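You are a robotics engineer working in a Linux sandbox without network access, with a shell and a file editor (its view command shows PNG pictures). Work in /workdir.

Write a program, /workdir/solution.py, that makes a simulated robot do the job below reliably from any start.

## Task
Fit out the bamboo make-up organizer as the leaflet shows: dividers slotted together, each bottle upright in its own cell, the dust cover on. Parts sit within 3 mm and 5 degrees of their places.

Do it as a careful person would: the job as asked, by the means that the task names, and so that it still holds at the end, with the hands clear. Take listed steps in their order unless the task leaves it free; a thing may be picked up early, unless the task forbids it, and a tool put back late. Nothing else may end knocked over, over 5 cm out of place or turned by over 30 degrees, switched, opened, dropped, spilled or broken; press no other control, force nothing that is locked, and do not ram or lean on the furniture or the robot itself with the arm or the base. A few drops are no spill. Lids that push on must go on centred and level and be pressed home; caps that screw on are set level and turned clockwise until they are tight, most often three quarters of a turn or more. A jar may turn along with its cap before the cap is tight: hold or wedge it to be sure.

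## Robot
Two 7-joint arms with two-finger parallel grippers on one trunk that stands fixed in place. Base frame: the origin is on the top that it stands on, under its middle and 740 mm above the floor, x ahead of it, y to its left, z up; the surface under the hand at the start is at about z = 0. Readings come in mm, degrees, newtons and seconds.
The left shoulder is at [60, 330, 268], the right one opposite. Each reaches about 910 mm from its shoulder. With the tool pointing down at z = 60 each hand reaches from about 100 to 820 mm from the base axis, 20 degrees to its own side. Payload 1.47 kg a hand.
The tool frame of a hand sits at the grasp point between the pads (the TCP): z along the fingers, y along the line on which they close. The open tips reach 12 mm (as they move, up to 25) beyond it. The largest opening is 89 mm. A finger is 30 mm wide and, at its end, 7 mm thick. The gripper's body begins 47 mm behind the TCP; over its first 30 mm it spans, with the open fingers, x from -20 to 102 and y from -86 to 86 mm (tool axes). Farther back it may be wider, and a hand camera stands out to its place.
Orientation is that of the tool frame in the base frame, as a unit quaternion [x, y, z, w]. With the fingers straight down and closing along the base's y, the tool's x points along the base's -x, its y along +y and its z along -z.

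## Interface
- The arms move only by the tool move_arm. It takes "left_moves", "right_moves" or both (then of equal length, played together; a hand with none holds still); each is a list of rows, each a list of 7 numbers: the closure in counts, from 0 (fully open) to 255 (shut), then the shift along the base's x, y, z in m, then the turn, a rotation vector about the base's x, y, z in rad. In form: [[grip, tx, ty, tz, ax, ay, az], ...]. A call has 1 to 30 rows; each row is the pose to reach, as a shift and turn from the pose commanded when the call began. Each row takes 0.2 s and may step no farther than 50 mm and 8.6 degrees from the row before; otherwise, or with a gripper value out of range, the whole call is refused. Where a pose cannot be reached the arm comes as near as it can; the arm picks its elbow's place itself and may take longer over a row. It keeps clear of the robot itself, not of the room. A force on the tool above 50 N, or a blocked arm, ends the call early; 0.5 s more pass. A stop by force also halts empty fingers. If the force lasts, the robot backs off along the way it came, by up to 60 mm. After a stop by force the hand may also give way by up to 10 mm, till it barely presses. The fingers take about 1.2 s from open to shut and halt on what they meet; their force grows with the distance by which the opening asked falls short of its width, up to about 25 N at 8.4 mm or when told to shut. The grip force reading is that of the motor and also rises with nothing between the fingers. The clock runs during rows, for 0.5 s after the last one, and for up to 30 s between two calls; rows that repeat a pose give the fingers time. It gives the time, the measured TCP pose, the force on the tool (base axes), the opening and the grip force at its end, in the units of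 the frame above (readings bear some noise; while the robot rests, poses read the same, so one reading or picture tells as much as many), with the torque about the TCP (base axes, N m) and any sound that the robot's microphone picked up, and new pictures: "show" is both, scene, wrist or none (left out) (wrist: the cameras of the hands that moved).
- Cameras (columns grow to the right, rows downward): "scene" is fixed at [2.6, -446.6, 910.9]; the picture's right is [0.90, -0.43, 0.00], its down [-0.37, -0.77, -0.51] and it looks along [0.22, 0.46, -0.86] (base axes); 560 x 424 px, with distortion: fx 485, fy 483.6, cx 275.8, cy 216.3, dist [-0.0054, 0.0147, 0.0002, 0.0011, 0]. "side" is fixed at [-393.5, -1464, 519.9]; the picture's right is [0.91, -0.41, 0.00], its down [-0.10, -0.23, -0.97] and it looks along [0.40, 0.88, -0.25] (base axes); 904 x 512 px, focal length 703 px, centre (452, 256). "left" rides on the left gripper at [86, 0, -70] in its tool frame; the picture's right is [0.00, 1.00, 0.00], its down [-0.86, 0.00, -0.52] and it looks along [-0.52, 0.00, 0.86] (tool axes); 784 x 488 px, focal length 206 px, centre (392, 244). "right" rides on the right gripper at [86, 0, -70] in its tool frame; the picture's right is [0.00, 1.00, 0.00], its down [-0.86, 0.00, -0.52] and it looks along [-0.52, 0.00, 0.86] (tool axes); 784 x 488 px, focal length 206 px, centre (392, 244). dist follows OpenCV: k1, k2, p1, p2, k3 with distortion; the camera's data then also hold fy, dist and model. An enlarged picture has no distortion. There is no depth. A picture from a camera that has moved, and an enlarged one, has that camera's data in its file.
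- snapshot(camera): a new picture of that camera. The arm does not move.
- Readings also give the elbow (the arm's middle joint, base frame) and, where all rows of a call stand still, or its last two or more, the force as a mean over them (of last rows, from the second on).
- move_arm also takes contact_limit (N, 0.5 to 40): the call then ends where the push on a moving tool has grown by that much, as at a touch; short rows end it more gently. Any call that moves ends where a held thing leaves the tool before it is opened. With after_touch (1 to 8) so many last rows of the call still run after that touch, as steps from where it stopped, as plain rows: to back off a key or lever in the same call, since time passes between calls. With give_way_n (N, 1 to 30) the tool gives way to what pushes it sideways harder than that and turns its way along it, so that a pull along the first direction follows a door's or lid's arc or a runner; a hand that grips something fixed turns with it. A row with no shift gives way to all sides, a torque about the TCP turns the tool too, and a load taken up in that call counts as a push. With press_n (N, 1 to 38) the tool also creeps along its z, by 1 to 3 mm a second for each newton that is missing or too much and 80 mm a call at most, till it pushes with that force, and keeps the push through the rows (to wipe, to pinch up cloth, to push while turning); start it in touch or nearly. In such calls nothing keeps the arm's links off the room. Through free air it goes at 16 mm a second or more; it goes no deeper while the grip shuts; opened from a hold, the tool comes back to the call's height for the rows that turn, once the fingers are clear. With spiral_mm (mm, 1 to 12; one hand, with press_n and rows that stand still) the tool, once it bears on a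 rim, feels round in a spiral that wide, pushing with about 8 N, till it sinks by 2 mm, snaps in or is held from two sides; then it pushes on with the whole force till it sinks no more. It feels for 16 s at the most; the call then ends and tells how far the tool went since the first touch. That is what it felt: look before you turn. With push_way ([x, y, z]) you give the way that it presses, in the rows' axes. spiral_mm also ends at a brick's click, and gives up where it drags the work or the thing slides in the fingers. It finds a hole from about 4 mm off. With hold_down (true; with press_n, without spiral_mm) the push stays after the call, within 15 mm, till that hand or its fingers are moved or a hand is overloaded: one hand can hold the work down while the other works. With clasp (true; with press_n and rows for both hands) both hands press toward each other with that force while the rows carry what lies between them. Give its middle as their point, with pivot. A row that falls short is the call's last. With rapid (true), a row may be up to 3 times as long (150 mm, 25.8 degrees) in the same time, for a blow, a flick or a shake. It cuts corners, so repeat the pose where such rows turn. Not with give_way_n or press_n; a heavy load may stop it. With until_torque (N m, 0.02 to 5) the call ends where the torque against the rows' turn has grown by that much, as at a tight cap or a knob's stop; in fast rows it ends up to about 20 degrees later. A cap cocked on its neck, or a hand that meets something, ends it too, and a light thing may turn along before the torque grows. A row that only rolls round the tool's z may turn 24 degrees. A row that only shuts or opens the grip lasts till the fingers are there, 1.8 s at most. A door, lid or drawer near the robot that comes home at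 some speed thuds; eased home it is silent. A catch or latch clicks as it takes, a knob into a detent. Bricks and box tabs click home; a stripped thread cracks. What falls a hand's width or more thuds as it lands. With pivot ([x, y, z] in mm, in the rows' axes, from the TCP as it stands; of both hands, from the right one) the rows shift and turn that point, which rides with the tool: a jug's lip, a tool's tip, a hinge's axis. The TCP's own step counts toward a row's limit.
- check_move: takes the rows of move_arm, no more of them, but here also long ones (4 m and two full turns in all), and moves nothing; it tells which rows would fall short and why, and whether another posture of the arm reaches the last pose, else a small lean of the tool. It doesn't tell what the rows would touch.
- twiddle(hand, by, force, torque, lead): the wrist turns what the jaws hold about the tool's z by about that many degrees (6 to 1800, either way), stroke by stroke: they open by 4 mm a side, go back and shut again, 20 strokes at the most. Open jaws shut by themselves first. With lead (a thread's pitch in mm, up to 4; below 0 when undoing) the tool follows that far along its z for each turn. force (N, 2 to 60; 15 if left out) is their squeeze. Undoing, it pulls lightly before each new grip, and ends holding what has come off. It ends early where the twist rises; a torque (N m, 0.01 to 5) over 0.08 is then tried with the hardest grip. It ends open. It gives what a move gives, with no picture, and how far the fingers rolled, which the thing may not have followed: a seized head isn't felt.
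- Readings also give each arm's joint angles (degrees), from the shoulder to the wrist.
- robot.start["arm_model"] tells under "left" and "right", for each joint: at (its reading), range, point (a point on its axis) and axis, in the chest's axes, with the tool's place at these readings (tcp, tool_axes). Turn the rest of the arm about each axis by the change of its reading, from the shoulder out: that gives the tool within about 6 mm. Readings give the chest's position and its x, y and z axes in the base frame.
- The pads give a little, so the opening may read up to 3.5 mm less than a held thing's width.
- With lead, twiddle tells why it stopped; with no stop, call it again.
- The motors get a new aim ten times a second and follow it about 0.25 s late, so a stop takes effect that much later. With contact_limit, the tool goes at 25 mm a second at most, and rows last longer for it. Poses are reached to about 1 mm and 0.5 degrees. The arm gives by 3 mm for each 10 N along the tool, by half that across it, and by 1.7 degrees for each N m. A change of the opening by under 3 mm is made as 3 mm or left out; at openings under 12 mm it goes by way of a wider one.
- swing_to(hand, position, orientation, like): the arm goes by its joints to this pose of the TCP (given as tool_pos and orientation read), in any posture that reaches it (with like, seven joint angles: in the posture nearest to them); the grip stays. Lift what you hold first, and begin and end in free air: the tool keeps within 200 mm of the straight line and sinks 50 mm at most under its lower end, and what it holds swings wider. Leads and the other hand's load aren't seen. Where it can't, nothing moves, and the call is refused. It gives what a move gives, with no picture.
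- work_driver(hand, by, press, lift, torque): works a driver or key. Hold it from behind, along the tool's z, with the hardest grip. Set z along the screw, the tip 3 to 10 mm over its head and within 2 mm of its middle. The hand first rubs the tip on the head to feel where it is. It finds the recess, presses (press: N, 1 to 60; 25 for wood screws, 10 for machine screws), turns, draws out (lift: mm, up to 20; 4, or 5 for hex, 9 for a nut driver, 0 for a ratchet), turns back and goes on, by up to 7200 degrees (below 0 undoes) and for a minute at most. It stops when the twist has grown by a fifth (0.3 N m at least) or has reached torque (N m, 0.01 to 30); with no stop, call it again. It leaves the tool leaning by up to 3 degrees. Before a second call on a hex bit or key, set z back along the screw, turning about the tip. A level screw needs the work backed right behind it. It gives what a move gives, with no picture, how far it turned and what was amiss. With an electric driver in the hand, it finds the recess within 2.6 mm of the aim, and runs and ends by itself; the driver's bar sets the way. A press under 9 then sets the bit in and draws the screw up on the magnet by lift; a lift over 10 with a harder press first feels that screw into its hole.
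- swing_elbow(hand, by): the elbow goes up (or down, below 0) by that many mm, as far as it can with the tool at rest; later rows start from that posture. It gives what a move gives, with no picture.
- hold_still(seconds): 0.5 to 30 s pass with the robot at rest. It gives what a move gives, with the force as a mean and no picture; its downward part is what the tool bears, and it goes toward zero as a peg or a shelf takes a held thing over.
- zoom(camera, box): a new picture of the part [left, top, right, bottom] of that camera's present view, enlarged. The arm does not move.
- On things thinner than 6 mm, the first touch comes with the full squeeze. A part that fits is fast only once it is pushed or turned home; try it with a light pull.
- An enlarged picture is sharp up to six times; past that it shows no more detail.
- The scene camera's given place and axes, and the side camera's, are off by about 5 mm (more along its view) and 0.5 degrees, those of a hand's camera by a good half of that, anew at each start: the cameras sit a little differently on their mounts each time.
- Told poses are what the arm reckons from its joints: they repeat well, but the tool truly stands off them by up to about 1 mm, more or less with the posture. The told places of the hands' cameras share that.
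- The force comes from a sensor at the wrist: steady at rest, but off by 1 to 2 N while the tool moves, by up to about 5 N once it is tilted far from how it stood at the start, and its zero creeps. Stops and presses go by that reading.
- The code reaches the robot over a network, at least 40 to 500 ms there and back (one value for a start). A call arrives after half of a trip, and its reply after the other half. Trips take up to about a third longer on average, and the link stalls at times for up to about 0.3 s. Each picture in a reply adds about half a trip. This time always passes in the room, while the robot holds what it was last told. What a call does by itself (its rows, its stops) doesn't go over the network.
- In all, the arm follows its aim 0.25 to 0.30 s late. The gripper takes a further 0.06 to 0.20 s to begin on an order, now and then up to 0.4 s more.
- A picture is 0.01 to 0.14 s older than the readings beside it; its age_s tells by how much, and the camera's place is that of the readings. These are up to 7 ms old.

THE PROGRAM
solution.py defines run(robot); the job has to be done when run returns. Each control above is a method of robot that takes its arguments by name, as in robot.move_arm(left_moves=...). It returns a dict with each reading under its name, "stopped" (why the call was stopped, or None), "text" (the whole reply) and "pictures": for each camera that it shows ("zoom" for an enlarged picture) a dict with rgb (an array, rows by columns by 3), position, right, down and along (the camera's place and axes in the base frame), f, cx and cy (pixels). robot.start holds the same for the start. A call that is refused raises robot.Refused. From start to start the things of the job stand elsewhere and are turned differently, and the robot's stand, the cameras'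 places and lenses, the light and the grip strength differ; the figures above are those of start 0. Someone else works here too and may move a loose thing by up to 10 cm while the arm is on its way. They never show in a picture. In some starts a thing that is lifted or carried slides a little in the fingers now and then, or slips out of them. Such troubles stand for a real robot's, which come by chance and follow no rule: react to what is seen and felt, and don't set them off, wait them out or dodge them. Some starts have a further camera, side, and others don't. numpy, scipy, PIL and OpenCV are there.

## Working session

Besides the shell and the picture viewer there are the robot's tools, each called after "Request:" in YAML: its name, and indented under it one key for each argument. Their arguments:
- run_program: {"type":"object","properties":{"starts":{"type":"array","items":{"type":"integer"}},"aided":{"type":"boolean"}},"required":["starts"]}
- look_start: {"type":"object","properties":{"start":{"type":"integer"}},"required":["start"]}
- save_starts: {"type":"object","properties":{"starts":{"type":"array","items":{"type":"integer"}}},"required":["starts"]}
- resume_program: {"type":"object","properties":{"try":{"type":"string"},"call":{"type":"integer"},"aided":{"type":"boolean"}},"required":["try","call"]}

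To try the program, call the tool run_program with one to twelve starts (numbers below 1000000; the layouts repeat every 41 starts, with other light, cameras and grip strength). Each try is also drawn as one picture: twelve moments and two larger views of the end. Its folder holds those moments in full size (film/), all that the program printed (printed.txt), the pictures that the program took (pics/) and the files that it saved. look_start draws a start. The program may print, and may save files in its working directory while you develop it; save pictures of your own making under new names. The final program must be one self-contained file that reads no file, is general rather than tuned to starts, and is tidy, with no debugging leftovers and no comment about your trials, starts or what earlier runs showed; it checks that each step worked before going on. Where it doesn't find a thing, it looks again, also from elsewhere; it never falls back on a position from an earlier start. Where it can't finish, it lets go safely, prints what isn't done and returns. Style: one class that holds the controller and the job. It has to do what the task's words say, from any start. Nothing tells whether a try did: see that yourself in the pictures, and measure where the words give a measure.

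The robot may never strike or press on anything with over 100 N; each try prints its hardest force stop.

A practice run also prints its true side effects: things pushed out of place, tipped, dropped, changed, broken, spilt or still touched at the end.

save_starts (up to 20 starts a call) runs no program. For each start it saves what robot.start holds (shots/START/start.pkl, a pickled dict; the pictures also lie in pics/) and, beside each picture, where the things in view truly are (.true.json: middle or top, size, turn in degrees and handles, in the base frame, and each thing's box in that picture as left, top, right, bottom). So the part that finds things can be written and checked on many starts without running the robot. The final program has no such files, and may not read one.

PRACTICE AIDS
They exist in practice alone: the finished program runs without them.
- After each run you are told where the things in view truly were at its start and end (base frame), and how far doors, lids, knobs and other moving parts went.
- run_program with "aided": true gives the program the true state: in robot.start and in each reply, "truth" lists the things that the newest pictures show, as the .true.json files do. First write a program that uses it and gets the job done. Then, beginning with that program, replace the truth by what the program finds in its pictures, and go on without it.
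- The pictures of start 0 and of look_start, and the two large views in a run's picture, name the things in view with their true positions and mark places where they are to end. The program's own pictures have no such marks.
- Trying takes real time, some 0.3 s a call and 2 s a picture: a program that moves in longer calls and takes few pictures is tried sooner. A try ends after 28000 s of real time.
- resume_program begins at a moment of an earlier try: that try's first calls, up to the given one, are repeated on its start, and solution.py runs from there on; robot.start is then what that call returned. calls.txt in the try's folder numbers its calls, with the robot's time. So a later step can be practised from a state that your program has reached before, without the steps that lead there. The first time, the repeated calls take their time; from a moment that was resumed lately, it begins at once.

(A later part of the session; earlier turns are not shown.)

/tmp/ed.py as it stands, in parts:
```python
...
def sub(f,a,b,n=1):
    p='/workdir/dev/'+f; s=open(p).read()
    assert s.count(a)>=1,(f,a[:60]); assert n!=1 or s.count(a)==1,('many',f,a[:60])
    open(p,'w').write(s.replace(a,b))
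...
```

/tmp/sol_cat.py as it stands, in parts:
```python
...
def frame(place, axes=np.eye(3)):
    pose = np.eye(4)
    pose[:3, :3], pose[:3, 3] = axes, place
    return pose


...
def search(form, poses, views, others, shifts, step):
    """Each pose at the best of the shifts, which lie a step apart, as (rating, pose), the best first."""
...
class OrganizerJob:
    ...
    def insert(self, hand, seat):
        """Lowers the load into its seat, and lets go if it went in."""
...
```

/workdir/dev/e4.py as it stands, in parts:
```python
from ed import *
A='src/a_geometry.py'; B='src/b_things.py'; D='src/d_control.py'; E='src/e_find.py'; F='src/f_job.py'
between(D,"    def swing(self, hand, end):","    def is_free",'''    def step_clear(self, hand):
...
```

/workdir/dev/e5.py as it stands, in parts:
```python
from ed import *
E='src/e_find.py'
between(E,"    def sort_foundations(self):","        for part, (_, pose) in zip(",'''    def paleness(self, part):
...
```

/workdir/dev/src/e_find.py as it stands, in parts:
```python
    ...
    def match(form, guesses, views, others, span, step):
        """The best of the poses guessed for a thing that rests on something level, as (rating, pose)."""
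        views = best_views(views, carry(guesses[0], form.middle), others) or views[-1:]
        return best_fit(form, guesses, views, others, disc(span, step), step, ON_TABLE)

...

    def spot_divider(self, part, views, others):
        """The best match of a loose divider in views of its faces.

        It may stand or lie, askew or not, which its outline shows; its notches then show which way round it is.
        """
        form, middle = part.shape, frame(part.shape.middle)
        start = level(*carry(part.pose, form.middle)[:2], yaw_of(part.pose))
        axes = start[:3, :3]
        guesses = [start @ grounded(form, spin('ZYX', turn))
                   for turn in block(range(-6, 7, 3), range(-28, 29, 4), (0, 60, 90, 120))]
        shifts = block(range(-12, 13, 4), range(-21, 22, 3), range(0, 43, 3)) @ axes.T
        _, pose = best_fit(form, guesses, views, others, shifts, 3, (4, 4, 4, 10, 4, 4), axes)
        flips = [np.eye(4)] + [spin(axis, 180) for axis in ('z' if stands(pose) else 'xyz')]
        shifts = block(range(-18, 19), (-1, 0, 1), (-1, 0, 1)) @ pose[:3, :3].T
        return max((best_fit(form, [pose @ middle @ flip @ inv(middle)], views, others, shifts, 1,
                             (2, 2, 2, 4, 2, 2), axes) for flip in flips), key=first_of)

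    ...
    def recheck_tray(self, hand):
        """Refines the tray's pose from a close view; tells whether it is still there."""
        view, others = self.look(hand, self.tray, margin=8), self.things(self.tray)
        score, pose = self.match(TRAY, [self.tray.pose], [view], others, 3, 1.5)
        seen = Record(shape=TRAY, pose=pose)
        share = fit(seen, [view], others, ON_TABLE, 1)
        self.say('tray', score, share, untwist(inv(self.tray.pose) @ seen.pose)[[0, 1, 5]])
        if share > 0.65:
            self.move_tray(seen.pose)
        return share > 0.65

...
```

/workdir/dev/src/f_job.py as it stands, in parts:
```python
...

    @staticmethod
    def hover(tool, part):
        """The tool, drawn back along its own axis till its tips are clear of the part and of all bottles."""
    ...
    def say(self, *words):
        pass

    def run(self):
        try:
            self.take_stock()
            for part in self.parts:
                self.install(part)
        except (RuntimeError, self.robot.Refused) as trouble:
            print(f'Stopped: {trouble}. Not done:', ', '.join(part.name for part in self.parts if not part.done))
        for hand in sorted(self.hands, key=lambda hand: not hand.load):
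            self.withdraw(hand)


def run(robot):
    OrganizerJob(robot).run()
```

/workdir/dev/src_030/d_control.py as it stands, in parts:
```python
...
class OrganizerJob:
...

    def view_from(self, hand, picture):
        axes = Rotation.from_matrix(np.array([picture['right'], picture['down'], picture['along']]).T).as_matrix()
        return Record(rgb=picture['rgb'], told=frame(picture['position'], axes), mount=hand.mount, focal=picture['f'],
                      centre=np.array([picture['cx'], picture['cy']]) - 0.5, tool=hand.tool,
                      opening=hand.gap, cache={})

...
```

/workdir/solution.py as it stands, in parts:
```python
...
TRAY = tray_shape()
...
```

Request:
run_program:
  starts: [96,94,101,102,103,104,105,106]
  aided: true

```text
start 96: the program ran to its end; ended at 1136 s after 862 calls; force stops 0; side effects: none; picture: runs/031_start96/film.png
truly, at the start (base frame, mm): bamboo organizer middle [216.0, 23.0, 19.0], turned -89.0 degrees; long brown divider middle [210.0, 235.0, 23.0], turned -70.0 degrees; short cream divider middle [285.0, 263.0, 23.0], turned -70.0 degrees; long brown divider middle [247.0, 249.0, 23.0], turned -70.0 degrees; short cream divider middle [322.0, 277.0, 23.0], turned -70.0 degrees; brown foundation bottle middle [170.0, -258.0, 37.0], turned 120.0 degrees; beige foundation bottle middle [409.0, -182.0, 37.0], turned -157.0 degrees; cream foundation bottle middle [518.0, -140.0, 37.0], turned 72.0 degrees; purple nail lacquer bottle middle [287.0, -211.0, 35.0], turned -36.0 degrees; red nail lacquer bottle middle [409.0, 144.0, 35.0], turned -61.0 degrees; pink nail lacquer bottle middle [514.0, -46.0, 35.0], turned -81.0 degrees; green serum bottle middle [424.0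, 24.0, 39.0], turned -11.0 degrees; orange serum bottle middle [208.0, -147.0, 39.0], turned -4.0 degrees; blue serum bottle middle [324.0, -300.0, 39.0], turned -9.0 degrees; clear dust cover middle [540.0, 319.0, 55.0], turned -100.0 degrees; organizer leaflet middle [677.0, -17.0, 133.0], turned -94.0 degrees
truly, at the end (base frame, mm): bamboo organizer middle [217.0, 22.0, 19.0], turned -88.0 degrees; long brown divider middle [217.0, 8.0, 23.0], turned 2.0 degrees; short cream divider middle [243.0, 23.0, 23.0], turned -88.0 degrees; long brown divider middle [216.0, 53.0, 23.0], turned 1.0 degrees; short cream divider middle [190.0, 22.0, 23.0], turned -88.0 degrees; brown foundation bottle middle [269.0, 73.0, 45.0], turned 92.0 degrees; beige foundation bottle middle [215.0, 72.0, 45.0], turned 92.0 degrees; cream foundation bottle middle [163.0, 70.0, 45.0], turned 92.0 degrees; purple nail lacquer bottle middle [269.0, 33.0, 43.0], turned 92.0 degrees; red nail lacquer bottle middle [217.0, 30.0, 43.0], turned -89.0 degrees; pink nail lacquer bottle middle [164.0, 29.0, 43.0], turned -88.0 degrees; green serum bottle middle [271.0, -17.0, 47.0], turned -12.0 degrees; orange serum bottle middle [218.0, -19.0, 47.0], turned 0.0 degrees; blue serum bottle middle [164.0, -21.0, 47.0], turned 39.0 degrees; clear dust cover middle [217.0, 23.0, 63.0], turned -88.0 degrees
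[ 548|c401|v74] LOSE beige foundation [ 409.17 -182.91   85.93] {'name': 'beige foundation
[ 548|c401|v74] DROP right stopped in row 5 (right hand): the held thing left the tool; th
[ 566|c414|v77] NOT PICKED beige foundation
END done 14 events 3 worst 1.5 mm 1 deg; bad: [] cpu 79 MB 443

start 94: the program ran to its end; ended at 1272 s after 777 calls; force stops 0; side effects: none; picture: runs/031_start94/film.png
truly, at the start (base frame, mm): bamboo organizer middle [285.0, 66.0, 19.0], turned 12.0 degrees; long brown divider middle [154.0, 315.0, 23.0], turned -83.0 degrees; short cream divider middle [233.0, 325.0, 23.0], turned -83.0 degrees; long brown divider middle [194.0, 320.0, 23.0], turned -83.0 degrees; short cream divider middle [273.0, 330.0, 23.0], turned -83.0 degrees; brown foundation bottle middle [473.0, -236.0, 37.0], turned 46.0 degrees; beige foundation bottle middle [458.0, -102.0, 37.0], turned -53.0 degrees; cream foundation bottle middle [113.0, -219.0, 37.0], turned -32.0 degrees; purple nail lacquer bottle middle [389.0, -239.0, 35.0], turned -120.0 degrees; red nail lacquer bottle middle [177.0, -170.0, 35.0], turned 61.0 degrees; pink nail lacquer bottle middle [302.0, -168.0, 35.0], turned -128.0 degrees; green serum bottle middle [359.0, -90.0, 39.0], turned 113.0 degrees; orange serum bottle middle [440.0, 134.0, 39.0], turned 69.0 degrees; blue serum bottle middle [246.0, -277.0, 39.0], turned -92.0 degrees; clear dust cover middle [449.0, 298.0, 55.0], turned 4.0 degrees; organizer leaflet middle [628.0, -90.0, 133.0], turned -91.0 degrees
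truly, at the end (base frame, mm): bamboo organizer middle [285.0, 65.0, 19.0], turned 12.0 degrees; long brown divider middle [300.0, 68.0, 23.0], turned -78.0 degrees; short cream divider middle [280.0, 90.0, 23.0], turned 12.0 degrees; long brown divider middle [256.0, 58.0, 23.0], turned -78.0 degrees; short cream divider middle [291.0, 39.0, 23.0], turned 12.0 degrees; brown foundation bottle middle [226.0, 106.0, 45.0], turned -168.0 degrees; beige foundation bottle middle [237.0, 55.0, 45.0], turned 12.0 degrees; cream foundation bottle middle [248.0, 3.0, 45.0], turned 12.0 degrees; purple nail lacquer bottle middle [267.0, 115.0, 43.0], turned -168.0 degrees; red nail lacquer bottle middle [277.0, 64.0, 43.0], turned 12.0 degrees; pink nail lacquer bottle middle [289.0, 11.0, 43.0], turned -168.0 degrees; green serum bottle middle [313.0, 125.0, 47.0], turned 127.0 degrees; orange serum bottle middle [326.0, 73.0, 47.0], turned 41.0 degrees; blue serum bottle middle [336.0, 22.0, 47.0], turned -41.0 degrees; clear dust cover middle [286.0, 65.0, 63.0], turned 13.0 degrees
[ 976|c584|v115] LOSE blue serum [ 245.85 -277.42   84.94] {'name': 'blue serum bottle', '
[ 976|c584|v115] DROP right stopped in row 5 (right hand): the held thing left the tool; t
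END done 14 events 2 worst 1.1 mm 1 deg; bad: [] cpu 69 MB 447

start 101: the program ran to its end; ended at 932 s after 757 calls; force stops 0; side effects: none; picture: runs/031_start101/film.png
truly, at the start (base frame, mm): bamboo organizer middle [371.0, 41.0, 19.0], turned -84.0 degrees; long brown divider middle [197.0, 237.0, 23.0], turned -98.0 degrees; short cream divider middle [276.0, 225.0, 23.0], turned -98.0 degrees; long brown divider middle [237.0, 231.0, 23.0], turned -98.0 degrees; short cream divider middle [316.0, 220.0, 23.0], turned -98.0 degrees; brown foundation bottle middle [281.0, -344.0, 37.0], turned 8.0 degrees; beige foundation bottle middle [492.0, -173.0, 37.0], turned 88.0 degrees; cream foundation bottle middle [337.0, -355.0, 37.0], turned -101.0 degrees; purple nail lacquer bottle middle [338.0, -430.0, 35.0], turned -153.0 degrees; red nail lacquer bottle middle [267.0, -225.0, 35.0], turned -7.0 degrees; pink nail lacquer bottle middle [470.0, -103.0, 35.0], turned -177.0 degrees; green serum bottle middle [274.0, -119.0, 39.0], turned 42.0 degrees; orange serum bottle middle [78.0, -215.0, 39.0], turned -30.0 degrees; blue serum bottle middle [396.0, -128.0, 39.0], turned -18.0 degrees; clear dust cover middle [568.0, 306.0, 55.0], turned 35.0 degrees; divider holder middle [257.0, 228.0, 9.0], turned -98.0 degrees
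truly, at the end (base frame, mm): bamboo organizer middle [371.0, 41.0, 19.0], turned -84.0 degrees; long brown divider middle [372.0, 27.0, 23.0], turned 5.0 degrees; short cream divider middle [397.0, 43.0, 23.0], turned -84.0 degrees; long brown divider middle [368.0, 72.0, 23.0], turned 5.0 degrees; short cream divider middle [344.0, 39.0, 23.0], turned -84.0 degrees; brown foundation bottle middle [419.0, 96.0, 45.0], turned 95.0 degrees; beige foundation bottle middle [366.0, 91.0, 45.0], turned 96.0 degrees; cream foundation bottle middle [313.0, 85.0, 45.0], turned -84.0 degrees; purple nail lacquer bottle middle [423.0, 55.0, 43.0], turned -83.0 degrees; red nail lacquer bottle middle [370.0, 49.0, 43.0], turned 95.0 degrees; pink nail lacquer bottle middle [316.0, 43.0, 43.0], turned -84.0 degrees; green serum bottle middle [428.0, 5.0, 47.0], turned 43.0 degrees; orange serum bottle middle [376.0, -1.0, 47.0], turned -67.0 degrees; blue serum bottle middle [322.0, -5.0, 47.0], turned -13.0 degrees; clear dust cover middle [370.0, 42.0, 63.0], turned -84.0 degrees
[ 207|c110|v27] SLIDE long divider 1 [-0.5  -0.82  2.91] tilt 0 yaw -0.59
[ 211|c114|v29] SLIDE long divider 1 [-1.72 -0.29  3.29] tilt 0 yaw -0.05
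[ 211|c114|v29] LOADOFF [-1.72  0.08  3.2 ] yaw -0.13 tilt 0 gap 4.80
[ 245|c146|v29] EASE left 2.6 2.7:0.3,0.0,2.6 2.7:-1.8,-0.9,6.0 3.0:1.0,1.6,1.0 2.8:-0.4,0
[ 275|c173|v36] SLIDE long divider 2 [0.   0.52 3.7 ] tilt 1 yaw 0.58
[ 275|c173|v36] LOADOFF [0.   0.29 3.69] yaw 0.20 tilt 1 gap 4.80
END done 14 events 12 worst 1.5 mm 1 deg; bad: [] cpu 68 MB 442

start 102: the program ran to its end; ended at 898 s after 747 calls; force stops 0; side effects: none; picture: runs/031_start102/film.png
truly, at the start (base frame, mm): bamboo organizer middle [357.0, 141.0, 19.0], turned -84.0 degrees; long brown divider middle [181.0, 378.0, 23.0], turned -112.0 degrees; short cream divider middle [255.0, 347.0, 23.0], turned -112.0 degrees; long brown divider middle [218.0, 363.0, 23.0], turned -112.0 degrees; short cream divider middle [292.0, 332.0, 23.0], turned -112.0 degrees; brown foundation bottle middle [547.0, 65.0, 37.0], turned -149.0 degrees; beige foundation bottle middle [394.0, -83.0, 37.0], turned -158.0 degrees; cream foundation bottle middle [452.0, -19.0, 37.0], turned -95.0 degrees; purple nail lacquer bottle middle [366.0, -5.0, 35.0], turned -77.0 degrees; red nail lacquer bottle middle [319.0, -141.0, 35.0], turned 65.0 degrees; pink nail lacquer bottle middle [541.0, 5.0, 35.0], turned -180.0 degrees; green serum bottle middle [299.0, -65.0, 39.0], turned 159.0 degrees; orange serum bottle middle [149.0, 101.0, 39.0], turned -31.0 degrees; blue serum bottle middle [522.0, -127.0, 39.0], turned 42.0 degrees; clear dust cover middle [435.0, 537.0, 55.0], turned 162.0 degrees; divider holder middle [236.0, 355.0, 9.0], turned -112.0 degrees
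truly, at the end (base frame, mm): bamboo organizer middle [358.0, 140.0, 19.0], turned -83.0 degrees; long brown divider middle [359.0, 126.0, 23.0], turned -173.0 degrees; short cream divider middle [384.0, 143.0, 23.0], turned -83.0 degrees; long brown divider middle [354.0, 170.0, 23.0], turned -173.0 degrees; short cream divider middle [331.0, 137.0, 23.0], turned -83.0 degrees; brown foundation bottle middle [404.0, 195.0, 45.0], turned -83.0 degrees; beige foundation bottle middle [353.0, 189.0, 45.0], turned -84.0 degrees; cream foundation bottle middle [300.0, 183.0, 45.0], turned -84.0 degrees; purple nail lacquer bottle middle [409.0, 154.0, 43.0], turned -83.0 degrees; red nail lacquer bottle middle [356.0, 148.0, 43.0], turned 96.0 degrees; pink nail lacquer bottle middle [303.0, 143.0, 43.0], turned 96.0 degrees; green serum bottle middle [414.0, 105.0, 47.0], turned 169.0 degrees; orange serum bottle middle [362.0, 100.0, 47.0], turned 23.0 degrees; blue serum bottle middle [309.0, 94.0, 47.0], turned 84.0 degrees; clear dust cover middle [358.0, 141.0, 63.0], turned 97.0 degrees
[ 812|c670|v144] MOVED clear dust cov [494.0, 529.0, 55.0] by 60 tilt 0 yaw 161.00 162.00
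[ 815|c671|v145] LOSE dust cover [435.75 536.94  -0.  ] {'name': 'clear dust cover', 'cent
END done 14 events 2 worst 2.1 mm 1 deg; bad: [] cpu 69 MB 416

start 103: the program ran to its end; ended at 969 s after 754 calls; force stops 0; side effects: none; picture: runs/031_start103/film.png
truly, at the start (base frame, mm): bamboo organizer middle [294.0, 130.0, 19.0], turned -88.0 degrees; long brown divider middle [212.0, 334.0, 23.0], turned -59.0 degrees; short cream divider middle [280.0, 375.0, 23.0], turned -59.0 degrees; long brown divider middle [246.0, 355.0, 23.0], turned -59.0 degrees; short cream divider middle [315.0, 395.0, 23.0], turned -59.0 degrees; brown foundation bottle middle [50.0, -119.0, 37.0], turned -101.0 degrees; beige foundation bottle middle [352.0, -335.0, 37.0], turned 169.0 degrees; cream foundation bottle middle [449.0, -41.0, 37.0], turned -152.0 degrees; purple nail lacquer bottle middle [336.0, -72.0, 35.0], turned 151.0 degrees; red nail lacquer bottle middle [365.0, -204.0, 35.0], turned 82.0 degrees; pink nail lacquer bottle middle [440.0, 39.0, 35.0], turned 151.0 degrees; green serum bottle middle [225.0, -29.0, 39.0], turned 8.0 degrees; orange serum bottle middle [147.0, 96.0, 39.0], turned 57.0 degrees; blue serum bottle middle [276.0, -188.0, 39.0], turned 120.0 degrees; clear dust cover middle [509.0, 426.0, 55.0], turned -54.0 degrees; organizer leaflet middle [664.0, 10.0, 133.0], turned -86.0 degrees
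truly, at the end (base frame, mm): bamboo organizer middle [294.0, 128.0, 19.0], turned -88.0 degrees; long brown divider middle [295.0, 114.0, 23.0], turned 2.0 degrees; short cream divider middle [321.0, 129.0, 23.0], turned -88.0 degrees; long brown divider middle [293.0, 159.0, 23.0], turned 2.0 degrees; short cream divider middle [268.0, 127.0, 23.0], turned -88.0 degrees; brown foundation bottle middle [347.0, 179.0, 45.0], turned -89.0 degrees; beige foundation bottle middle [293.0, 178.0, 45.0], turned -89.0 degrees; cream foundation bottle middle [241.0, 176.0, 45.0], turned -89.0 degrees; purple nail lacquer bottle middle [347.0, 138.0, 43.0], turned 93.0 degrees; red nail lacquer bottle middle [295.0, 137.0, 43.0], turned 92.0 degrees; pink nail lacquer bottle middle [241.0, 135.0, 43.0], turned 92.0 degrees; green serum bottle middle [349.0, 90.0, 47.0], turned 49.0 degrees; orange serum bottle middle [295.0, 87.0, 47.0], turned 64.0 degrees; blue serum bottle middle [242.0, 85.0, 47.0], turned 159.0 degrees; clear dust cover middle [294.0, 129.0, 63.0], turned -88.0 degrees
[ 897|c689|v141] REVIEW purple lacquer
END done 14 events 1 worst 1.9 mm 1 deg; bad: [] cpu 66 MB 436

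start 104: the program ran to its end; ended at 1018 s after 718 calls; force stops 0; side effects: none; picture: runs/031_start104/film.png
truly, at the start (base frame, mm): bamboo organizer middle [361.0, -145.0, 19.0], turned 47.0 degrees; long brown divider middle [65.0, -147.0, 23.0], turned -48.0 degrees; short cream divider middle [125.0, -93.0, 23.0], turned -48.0 degrees; long brown divider middle [95.0, -120.0, 23.0], turned -48.0 degrees; short cream divider middle [154.0, -66.0, 23.0], turned -48.0 degrees; brown foundation bottle middle [452.0, -310.0, 37.0], turned -137.0 degrees; beige foundation bottle middle [535.0, -290.0, 37.0], turned 73.0 degrees; cream foundation bottle middle [500.0, -64.0, 37.0], turned 132.0 degrees; purple nail lacquer bottle middle [209.0, -334.0, 35.0], turned -95.0 degrees; red nail lacquer bottle middle [501.0, -535.0, 35.0], turned 112.0 degrees; pink nail lacquer bottle middle [393.0, -461.0, 35.0], turned 44.0 degrees; green serum bottle middle [441.0, 10.0, 39.0], turned -150.0 degrees; orange serum bottle middle [581.0, -479.0, 39.0], turned 48.0 degrees; blue serum bottle middle [508.0, -211.0, 39.0], turned 127.0 degrees; clear dust cover middle [332.0, 171.0, 55.0], turned 114.0 degrees; organizer leaflet middle [658.0, 26.0, 133.0], turned -47.0 degrees
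truly, at the end (base frame, mm): bamboo organizer middle [361.0, -145.0, 19.0], turned 47.0 degrees; long brown divider middle [371.0, -135.0, 23.0], turned 136.0 degrees; short cream divider middle [342.0, -127.0, 23.0], turned 46.0 degrees; long brown divider middle [340.0, -167.0, 23.0], turned -44.0 degrees; short cream divider middle [380.0, -164.0, 23.0], turned 47.0 degrees; brown foundation bottle middle [289.0, -144.0, 45.0], turned -133.0 degrees; beige foundation bottle middle [329.0, -180.0, 45.0], turned 46.0 degrees; cream foundation bottle middle [367.0, -217.0, 45.0], turned 47.0 degrees; purple nail lacquer bottle middle [318.0, -114.0, 43.0], turned -133.0 degrees; red nail lacquer bottle middle [356.0, -151.0, 43.0], turned -134.0 degrees; pink nail lacquer bottle middle [395.0, -187.0, 43.0], turned 46.0 degrees; green serum bottle middle [351.0, -80.0, 47.0], turned -144.0 degrees; orange serum bottle middle [389.0, -116.0, 47.0], turned 98.0 degrees; blue serum bottle middle [428.0, -152.0, 47.0], turned 128.0 degrees; clear dust cover middle [360.0, -145.0, 63.0], turned 47.0 degrees
[ 625|c421|v79] SLIDE brown foundation [-0.02 -0.53  4.72] tilt 0 yaw 1.56
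[ 631|c425|v81] SLIDE brown foundation [ 0.5  -0.84  4.72] tilt 0 yaw 1.52
END done 14 events 2 worst 1.6 mm 1 deg; bad: [] cpu 63 MB 403

start 105: the program ran to its end; ended at 966 s after 761 calls; force stops 0; side effects: none; picture: runs/031_start105/film.png
truly, at the start (base frame, mm): bamboo organizer middle [319.0, 144.0, 19.0], turned -99.0 degrees; long brown divider middle [175.0, 323.0, 23.0], turned -73.0 degrees; short cream divider middle [252.0, 346.0, 23.0], turned -73.0 degrees; long brown divider middle [213.0, 335.0, 23.0], turned -73.0 degrees; short cream divider middle [290.0, 358.0, 23.0], turned -73.0 degrees; brown foundation bottle middle [132.0, -237.0, 37.0], turned 42.0 degrees; beige foundation bottle middle [213.0, -164.0, 37.0], turned -144.0 degrees; cream foundation bottle middle [286.0, -171.0, 37.0], turned 57.0 degrees; purple nail lacquer bottle middle [374.0, -278.0, 35.0], turned -76.0 degrees; red nail lacquer bottle middle [252.0, 8.0, 35.0], turned -54.0 degrees; pink nail lacquer bottle middle [512.0, 67.0, 35.0], turned -53.0 degrees; green serum bottle middle [528.0, 218.0, 39.0], turned 95.0 degrees; orange serum bottle middle [526.0, -52.0, 39.0], turned 178.0 degrees; blue serum bottle middle [381.0, -50.0, 39.0], turned 114.0 degrees; clear dust cover middle [491.0, 365.0, 55.0], turned 79.0 degrees; divider holder middle [232.0, 341.0, 9.0], turned -73.0 degrees
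truly, at the end (base frame, mm): bamboo organizer middle [319.0, 143.0, 19.0], turned -98.0 degrees; long brown divider middle [317.0, 129.0, 23.0], turned -8.0 degrees; short cream divider middle [345.0, 139.0, 23.0], turned -98.0 degrees; long brown divider middle [323.0, 174.0, 23.0], turned -8.0 degrees; short cream divider middle [293.0, 148.0, 23.0], turned -98.0 degrees; brown foundation bottle middle [378.0, 184.0, 45.0], turned 82.0 degrees; beige foundation bottle middle [327.0, 192.0, 45.0], turned -98.0 degrees; cream foundation bottle middle [274.0, 199.0, 45.0], turned 82.0 degrees; purple nail lacquer bottle middle [372.0, 144.0, 43.0], turned -97.0 degrees; red nail lacquer bottle middle [319.0, 151.0, 43.0], turned -98.0 degrees; pink nail lacquer bottle middle [267.0, 159.0, 43.0], turned -98.0 degrees; green serum bottle middle [365.0, 95.0, 47.0], turned 83.0 degrees; orange serum bottle middle [313.0, 103.0, 47.0], turned -142.0 degrees; blue serum bottle middle [260.0, 110.0, 47.0], turned 148.0 degrees; clear dust cover middle [319.0, 144.0, 63.0], turned 82.0 degrees
[ 596|c448|v85] EASE left -2.8 -2.8:-0.5,-0.7,2.9
[ 884|c688|v143] REVIEW cream foundation
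[ 884|c690|v145] REVIEW red lacquer
[ 910|c714|v154] SLIDE dust cover [ 0.77 -1.29  4.4 ] tilt 1 yaw 0.18
[ 915|c718|v156] SLIDE dust cover [ 0.64 -1.28  4.  ] tilt 1 yaw 0.19
END done 14 events 5 worst 1.3 mm 1 deg; bad: [] cpu 68 MB 443

start 106: the program ran to its end; ended at 967 s after 748 calls; force stops 0; side effects: none; picture: runs/031_start106/film.png
truly, at the start (base frame, mm): bamboo organizer middle [381.0, -72.0, 19.0], turned 17.0 degrees; long brown divider middle [220.0, 178.0, 23.0], turned -97.0 degrees; short cream divider middle [299.0, 168.0, 23.0], turned -97.0 degrees; long brown divider middle [260.0, 173.0, 23.0], turned -97.0 degrees; short cream divider middle [339.0, 163.0, 23.0], turned -97.0 degrees; brown foundation bottle middle [353.0, -300.0, 37.0], turned -28.0 degrees; beige foundation bottle middle [190.0, -99.0, 37.0], turned 7.0 degrees; cream foundation bottle middle [206.0, 12.0, 37.0], turned 38.0 degrees; purple nail lacquer bottle middle [453.0, -294.0, 35.0], turned -107.0 degrees; red nail lacquer bottle middle [169.0, -168.0, 35.0], turned -58.0 degrees; pink nail lacquer bottle middle [539.0, 69.0, 35.0], turned 179.0 degrees; green serum bottle middle [277.0, -232.0, 39.0], turned -114.0 degrees; orange serum bottle middle [240.0, -377.0, 39.0], turned -66.0 degrees; blue serum bottle middle [533.0, -137.0, 39.0], turned 21.0 degrees; clear dust cover middle [505.0, 208.0, 55.0], turned -79.0 degrees; organizer leaflet middle [701.0, -141.0, 133.0], turned -90.0 degrees
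truly, at the end (base frame, mm): bamboo organizer middle [382.0, -72.0, 19.0], turned 17.0 degrees; long brown divider middle [396.0, -68.0, 23.0], turned -73.0 degrees; short cream divider middle [374.0, -47.0, 23.0], turned 17.0 degrees; long brown divider middle [352.0, -81.0, 23.0], turned -73.0 degrees; short cream divider middle [390.0, -98.0, 23.0], turned 17.0 degrees; brown foundation bottle middle [320.0, -35.0, 45.0], turned 16.0 degrees; beige foundation bottle middle [336.0, -86.0, 45.0], turned 17.0 degrees; cream foundation bottle middle [351.0, -137.0, 45.0], turned 17.0 degrees; purple nail lacquer bottle middle [359.0, -24.0, 43.0], turned -164.0 degrees; red nail lacquer bottle middle [375.0, -75.0, 43.0], turned -164.0 degrees; pink nail lacquer bottle middle [390.0, -126.0, 43.0], turned -163.0 degrees; green serum bottle middle [405.0, -9.0, 47.0], turned -96.0 degrees; orange serum bottle middle [420.0, -61.0, 47.0], turned -3.0 degrees; blue serum bottle middle [436.0, -112.0, 47.0], turned 45.0 degrees; clear dust cover middle [381.0, -72.0, 63.0], turned -163.0 degrees

END done 14 events 0 worst 1.6 mm 1 deg; bad: [] cpu 68 MB 435
```

```bash
cd /workdir; grep -n -A9 "DROP" runs/031_start96/log.txt | cut -c1-170; grep -h -B1 -A3 REVIEW runs/031_start10[35]/log.txt | cut -c1-130; sed -n 106,114p runs/030_start96/calls.txt | cut -c1-160; cat dev/inj2.py | head -30; cat dev/build.py
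```

```text
107:[ 548|c401|v74] DROP right stopped in row 5 (right hand): the held thing left the tool; the commanded pose is now the measured one [-0.38  0.39 14.07 -0.01  0.11 -0. 
108-[ 550|c404|v75] find beige foundation 0.58 [ 387.61 -203.97   12.     80.2    61.51  -80.2 ]
109-[ 556|c407|v76] recheck beige foundation 0.55 [ 0.   -0.07 -0.  ]
110-[ 558|c410|v76] plan beige foundation right spot -20.00 tilt -25.00 rolls -106.90 -84.27 room 2.53 4.08
111-[ 566|c414|v77] recheck beige foundation 0.63 [0.   2.21 0.  ]
112-[ 566|c414|v77] NOT PICKED beige foundation
113-[ 572|c418|v78] recheck beige foundation 0.66 [ 0.    0.17 -0.  ]
114-[ 577|c422|v78] plan beige foundation right spot -16.00 tilt -0.00 rolls 52.58 43.70 room 9.00 7.60
115-[ 581|c425|v79] recheck beige foundation 0.66 [ 0.    0.07 -0.  ]
116-[ 593|c433|v80] recheck beige foundation 0.69 [-0.   -0.18  0.  ]
[ 897|c689|v141] seated 0.83 [ 0.25 -0.19  1.55  0.13  0.27  1.63]
[ 897|c689|v141] REVIEW purple lacquer
[ 897|c690|v142] tray 0.70 0.99 [ 0.08  0.01 -0.01]
[ 897|c691|v143] seated 0.69 [-0.4   0.06  1.48 -0.02 -0.12  1.11]
[ 899|c694|v143] plan dust cover left spot 0.00 tilt -0.00 rolls -6.18 12.49 room 93.00 16.16
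--
[ 884|c688|v143] seated 0.82 [-0.64 -0.41  1.97 -0.02  0.34 -1.  ]
[ 884|c688|v143] REVIEW cream foundation
[ 884|c689|v144] tray 0.74 0.98 [-0.07  0.   -0.  ]
[ 884|c690|v145] seated 0.69 [ 0.55  0.43 -1.2   0.81 -0.57  0.65]
[ 884|c690|v145] REVIEW red lacquer
[ 884|c691|v146] tray 0.73 0.99 [-0.    0.    0.01]
[ 884|c692|v147] seated 0.70 [-0.92  0.85  2.18  0.22 -0.14  0.01]
[ 889|c695|v148] tray 0.71 0.99 [ 0.57 -0.46 -0.04]
106 206.1 s move_arm
107 206.2 s zoom
108 208.1 s move_arm
109 208.2 s zoom
110 209.9 s move_arm
111 210.1 s check_move
112 212.7 s move_arm
113 212.8 s zoom
114 216.4 s check_move
# dividers only; each is let go once, at the top of the lift or part of the way to the tray
WANT = lambda part: part.kind == 'divider'
class Inj2(Inj):
    def lift(self, hand):
        part = hand.load
        if part.name not in self.dropped and part.name.endswith('1'):
            Dev0.lift(self, hand)
            goal = self.free_spots(part, np.eye(4))[0]
            way = goal[:3, 3] - part.pose[:3, 3]
            way[2] = 0
            self.travel(hand, frame(way) @ hand.tool)
        return super().lift(hand)

    def install(self, part):
        if part.kind == 'divider':
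            super().install(part)

    def sort_foundations(self):
        pass
Dev0 = Inj.__mro__[1]
Dev = Inj2
import sys,re; sys.path.insert(0,'/workdir/dev')
from load import source
s=source()
if 'final' in sys.argv:
    import ast
    lines=s.split('\n'); drop=set()
    for n in ast.walk(ast.parse(s)):
        if isinstance(n,ast.Expr) and isinstance(n.value,ast.Call) and getattr(n.value.func,'attr','') in('say','trace'): drop|=set(range(n.lineno-1,n.end_lineno))
        if isinstance(n,ast.FunctionDef) and n.name=='say': drop|=set(range(n.lineno-1,n.end_lineno+1))
    s='\n'.join(l for i,l in enumerate(lines) if i not in drop)
    s=re.sub(r'\n{4,}','\n\n\n',s); s=re.sub(r'\n{3,}(    )',r'\n\n\1',s)
else:
    s+=open('/workdir/dev/debug.py').read()
    for extra in sys.argv[1:]: s+='\n'+open(extra).read()
compile(s,'solution.py','exec'); open('/workdir/solution.py','w').write(s); print(len(s.split('\n')),'lines')
```

```bash
cd /workdir; grep -B6 "NOT SEATED" runs/02[489]_*/log.txt runs/03*/log.txt | grep "seated\|SEATED" | cut -c6-120 | head -40; python3 - <<'E'
import glob,re,numpy as np
np.set_printoptions(precision=2,suppress=True)
R={}
for f in glob.glob('runs/029_*/log.txt')+glob.glob('runs/03*/log.txt'):
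    name=None
    for l in open(f):
        m=re.search(r'plan (\w+ \w+)',l)
        if m: name=m[1].split()[1]
        m=re.search(r'seated ([\d.]+) \[(.*)\]',l)
        if m: R.setdefault(name,[]).append([float(m[1]),*map(float,m[2].split())])
for k,v in R.items():
    v=np.array(v); print(k,len(v),'mean',v.mean(0),'sd',v.std(0),'minscore',v[:,0].min(),'over',(np.linalg.norm(v[:,1:4],axis=1)>2.3).sum(),(np.linalg.norm(v[:,1:3],axis=1)>2).sum())
E
```

```text
029_start79/log.txt-[ 577|c437|v85] seated 0.62 [ 0.63  3.66  0.64 -0.1   0.04  0.75]
029_start79/log.txt-[ 579|c441|v87] seated 0.60 [ 1.47  4.47  0.01  1.57 -1.   -0.18]
029_start79/log.txt-[ 582|c445|v89] seated 0.56 [ 0.82  3.2  -0.38  0.1   0.01  1.12]
029_start79/log.txt:[ 582|c445|v89] NOT SEATED brown foundation
029_start92/log.txt-[1034|c715|v152] seated 0.59 [-0.83  1.08 -1.07 -0.24 -1.13 -3.96]
029_start92/log.txt-[1038|c719|v154] seated 0.60 [-1.85  1.91 -1.02  0.23  0.27 -3.93]
029_start92/log.txt-[1041|c723|v156] seated 0.64 [-1.54  1.41 -0.48  0.09  0.22 -4.29]
029_start92/log.txt:[1041|c723|v156] NOT SEATED brown foundation
029_start92/log.txt-[1104|c769|v167] seated 0.71 [ 2.32  1.02  0.79  0.6  -0.02 -0.7 ]
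029_start92/log.txt-[1108|c773|v169] seated 0.79 [ 2.32  0.44  0.84 -0.1   0.14 -0.93]
029_start92/log.txt-[1112|c777|v171] seated 0.69 [ 3.19  2.39 -0.58  1.11 -0.49  0.56]
029_start92/log.txt:[1112|c777|v171] NOT SEATED pink lacquer
divider 101 mean [ 0.62 -0.36 -0.09  0.47 -0.19  0.21 -0.05] sd [0.07 0.82 0.45 0.89 0.42 0.66 0.26] minscore 0.42 over 8 6
foundation 81 mean [ 0.65  0.17  0.26 -0.35  0.23  0.03 -0.17] sd [0.07 0.87 1.01 0.45 0.39 0.46 0.88] minscore 0.52 over 10 10
lacquer 70 mean [ 0.71 -0.04  0.11  0.72  0.01  0.33  0.06] sd [0.04 0.56 0.5  0.36 0.31 0.72 0.73] minscore 0.64 over 0 0
serum 293 mean [ 0.69  0.08 -0.06  0.69 -0.02 -0.01  0.04] sd [0.07 0.72 0.65 0.77 0.33 0.37 1.11] minscore 0.5 over 15 6
cover 32 mean [ 0.67  0.05 -0.1  -0.08  0.04  0.03  0.16] sd [0.06 0.6  0.6  0.87 0.18 0.25 0.67] minscore 0.53 over 0 0
```

```bash
cd /workdir; cat > dev/inj4.py <<'E'
# resumed after the first long divider has fallen
class Inj4(Dev):
    def __init__(self, robot):
        r = robot._r
        start = dict(r.move_arm(left_moves=[[0, 0, 0, 0.04 * k, 0, 0, 0] for k in (1, 2, 3, 4, 4)]))
        start['pictures'] = {h: r.snapshot(camera=h)['pictures'][h] for h in ('left', 'right')}
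        robot.start = start
        super().__init__(robot)

    def find_leaflet(self, views):
        self.leaflet.pose = np.array(LEAF)
        return True

    def take_stock(self):
        part = self.parts.pop(0)
        super().take_stock()
        self.parts.insert(0, part)
        part.last_seen, part.rack_row = self.holder.pose @ frame((0, part.rack_row, 100)), None

    def install(self, part):
        if part.kind == 'divider':
            super().install(part)
Dev = Inj4
E
python3 - <<'E'
import pickle
L=pickle.load(open('runs/030_start96/log.pkl','rb')); open('dev/inj4.py','a').write('LEAF = %r\n'%L[25]['leaflet'].tolist())
E
python3 dev/build.py dev/inj4.py
```

```text
1922 lines
```

Request:
resume_program:
  try: "030_start96"
  call: 110
  aided: true

```text
start 96: the program ran to its end; ended at 871 s after 427 calls; force stops 0; side effects: none; picture: runs/032_start96/film.png
truly, at the start (base frame, mm): bamboo organizer middle [216.0, 23.0, 19.0], turned -89.0 degrees; long brown divider middle [210.0, 235.0, 23.0], turned -70.0 degrees; short cream divider middle [285.0, 263.0, 23.0], turned -70.0 degrees; long brown divider middle [247.0, 249.0, 23.0], turned -70.0 degrees; short cream divider middle [322.0, 277.0, 23.0], turned -70.0 degrees; brown foundation bottle middle [170.0, -258.0, 37.0], turned 120.0 degrees; beige foundation bottle middle [409.0, -182.0, 37.0], turned -157.0 degrees; cream foundation bottle middle [518.0, -140.0, 37.0], turned 72.0 degrees; purple nail lacquer bottle middle [287.0, -211.0, 35.0], turned -36.0 degrees; red nail lacquer bottle middle [409.0, 144.0, 35.0], turned -61.0 degrees; pink nail lacquer bottle middle [514.0, -46.0, 35.0], turned -81.0 degrees; green serum bottle middle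 [424.0, 24.0, 39.0], turned -11.0 degrees; orange serum bottle middle [208.0, -147.0, 39.0], turned -4.0 degrees; blue serum bottle middle [324.0, -300.0, 39.0], turned -9.0 degrees; clear dust cover middle [540.0, 319.0, 55.0], turned -100.0 degrees; organizer leaflet middle [677.0, -17.0, 133.0], turned -94.0 degrees
truly, at the end (base frame, mm): bamboo organizer middle [216.0, 22.0, 19.0], turned -89.0 degrees; long brown divider middle [216.0, 7.0, 23.0], turned 1.0 degrees; short cream divider middle [243.0, 22.0, 23.0], turned -88.0 degrees; long brown divider middle [215.0, 53.0, 23.0], turned 1.0 degrees; short cream divider middle [189.0, 21.0, 23.0], turned -89.0 degrees; brown foundation bottle middle [170.0, -258.0, 37.0], turned 120.0 degrees; beige foundation bottle middle [409.0, -182.0, 37.0], turned -157.0 degrees; cream foundation bottle middle [518.0, -140.0, 37.0], turned 72.0 degrees; purple nail lacquer bottle middle [287.0, -211.0, 35.0], turned -36.0 degrees; red nail lacquer bottle middle [409.0, 144.0, 35.0], turned -61.0 degrees; pink nail lacquer bottle middle [514.0, -46.0, 35.0], turned -81.0 degrees; green serum bottle middle [424.0, 24.0, 39.0], turned -11.0 degrees; orange serum bottle middle [208.0, -147.0, 39.0], turned -4.0 degrees; blue serum bottle middle [324.0, -300.0, 39.0], turned -9.0 degrees; clear dust cover middle [540.0, 319.0, 55.0], turned -100.0 degrees
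[ 402|c97|v23] NO PLAN long divider 1
[ 408|c100|v23] CLEAR long divider 2
[ 526|c161|v31] HANDOVER 5.00 29.90 [ 0.6 -1.5  0.4] [-0.9 -0.6  0.4]
END done 4 events 3 worst 439.6 mm 68 deg; bad: 10 cpu 114 MB 430
```

```bash
cd /workdir; rm -rf dev/src_032; cp -r dev/src dev/src_032; python3 dev/build.py final; cat > dev/lint.py <<'E'
import ast,re,collections
s=open('/workdir/solution.py').read(); t=ast.parse(s)
words=collections.Counter(re.findall(r'[A-Za-z_]\w*',s))
for n in ast.walk(t):
    if isinstance(n,(ast.FunctionDef,ast.ClassDef)) and words[n.name]<2 and not n.name.startswith('__'): print('unused def',n.name)
    if isinstance(n,(ast.Import,ast.ImportFrom)):
        for a in n.names:
            if words[a.asname or a.name]<2: print('unused import',a.name)
    if isinstance(n,ast.FunctionDef):
        st={x.id for x in ast.walk(n) if isinstance(x,ast.Name) and isinstance(x.ctx,ast.Store)}|{a.arg for a in n.args.args}
        ld={x.id for x in ast.walk(n) if isinstance(x,ast.Name) and isinstance(x.ctx,ast.Load)}
        if st-ld-{'_'}: print('unused in',n.name,st-ld-{'_'})
for n in t.body:
    if isinstance(n,ast.Assign):
        for x in ast.walk(n.targets[0]):
            if isinstance(x,ast.Name) and words[x.id]<2: print('unused const',x.id)
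print('long',[i+1 for i,l in enumerate(s.split('\n')) if len(l)>120], 'classes',sum(isinstance(n,ast.ClassDef) for n in ast.walk(t)))
print([l for l in s.split('\n') if re.search(r'truth|open\(|print\(|\bsay\b|trace|environ|pickle|trial|\brun[s ]',l)])
E
python3 dev/lint.py; grep -n "^#\|    #" solution.py
```

```text
1702 lines
unused in view_from {'self'}
unused in spot_divider {'self'}
unused in recheck_tray {'score'}
long [] classes 1
['        """The robot\'s rows for the poses; their turns run on past half a circle."""', "            print(f'Stopped: {trouble}. Not done:', ', '.join(part.name for part in self.parts if not part.done))"]
21:# ---------------------------------------------------------------- poses
79:# ---------------------------------------------------------------- shapes
194:# ---------------------------------------------------------------- the organizer and its parts
263:# Ranges of hue, saturation and lightness, from CIE Lab.
279:# ---------------------------------------------------------------- the hand
311:# ---------------------------------------------------------------- pictures
313:# How far a thing on the table, or a camera on its hand, may plausibly shift and turn in a fit.
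650:# ---------------------------------------------------------------- the robot and its job
659:# Where a hand may wait: bearing and distance from its shoulder, and height.
703:    # ------------------------------------------------------------ moving
924:    # ------------------------------------------------------------ looking
958:    # ------------------------------------------------------------ finding things
1286:    # ------------------------------------------------------------ planning a transfer
1395:    # ------------------------------------------------------------ picking and placing
1626:    # ------------------------------------------------------------ the job
```

```bash
cd /workdir/dev; python3 - <<'E'
from ed import *
sub('src/d_control.py','''    def view_from(self, hand, picture):''','''    @staticmethod
    def view_from(hand, picture):''')
sub('src/e_find.py','''    def spot_divider(self, part, views, others):''','''    @staticmethod
    def spot_divider(part, views, others):''')
sub('src/e_find.py','''        score, pose = self.match(TRAY, [self.tray.pose], [view], others, 3, 1.5)
        seen = Record(shape=TRAY, pose=pose)''','''        seen = Record(shape=TRAY, pose=self.match(TRAY, [self.tray.pose], [view], others, 3, 1.5)[1])''')
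sub('src/e_find.py',"self.say('tray', score, share,","self.say('tray', share,")
sub('src/f_job.py',"except (RuntimeError, self.robot.Refused) as trouble:","except Exception as trouble:")
sub('src/f_job.py','''    def run(self):
''','''    def run(self):
        """Does the job. Whatever stops it, the hands let go and draw back."""
''')
E
cd ..; python3 dev/build.py final; python3 dev/lint.py; ls runs/031_start96; tail -3 runs/031_start96/printed.txt | cut -c1-200; tail -3 runs/031_start96/calls.txt; sed -n '/^    def install/,$p' solution.py
```

```text
1704 lines
long [] classes 1
['        """The robot\'s rows for the poses; their turns run on past half a circle."""', "            print(f'Stopped: {trouble}. Not done:', ', '.join(part.name for part in self.parts if not part.done))"]
calls.txt
film
film.png
log.pkl
log.txt
pics
printed.txt
solution.py
[ 548|c401|v74] DROP right stopped in row 5 (right hand): the held thing left the tool; th
[ 566|c414|v77] NOT PICKED beige foundation
END done 14 events 3 worst 1.5 mm 1 deg; bad: [] cpu 79 MB 443
860 1132.9 s move_arm
861 1135.1 s move_arm
862 1136.0 s swing_elbow
    def install(self, part):
        """Brings a part to its place, with new tries till it is seen there."""
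        for tries in range(MAX_TRIES + 1):
            self.locate()
            part.done = self.in_place(part)
            if part.done:
                return
            if tries == MAX_TRIES:
                raise RuntimeError(f'the {part.name} would not go into its place')
            if part.kind == 'cover' and not lies_over(self.tray, part.pose[:3, 3], 60):
                self.review()
            if tries:
                self.inspect(part)
            self.transfer(part)

    def review(self):
        """Makes sure that the bottles are still in place, and puts right those that are not."""
        for hand in self.hands_for(self.tray.pose[:3, 3]):
            if self.look_down_at(hand, self.tray.pose[:2, 3], 200, (0, 50, -50, 100, -100)):
                self.recheck_tray(hand)
                view = self.look(hand, self.tray)
                for part in [part for part in self.parts if part.kind in COLOURS and not self.seated(part, view)]:
                    self.install(part)
                return

    def withdraw(self, hand):
        """Sets down whatever the hand still holds on what lies beneath it, and parks the hand."""
        if hand.load:
            self.feel(hand, raised(hand.tool, -carry(hand.load.pose, hand.load.shape.corners)[:, 2].min() - 2), 3)
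        if hand.load:
            self.release(hand)
        if self.leaflet.pose is not None:
            self.park(hand)

    def run(self):
        """Does the job. Whatever stops it, the hands let go and draw back."""
        try:
            self.take_stock()
            for part in self.parts:
                self.install(part)
        except Exception as trouble:
            print(f'Stopped: {trouble}. Not done:', ', '.join(part.name for part in self.parts if not part.done))
        for hand in sorted(self.hands, key=lambda hand: not hand.load):
            self.withdraw(hand)


def run(robot):
    OrganizerJob(robot).run()
```

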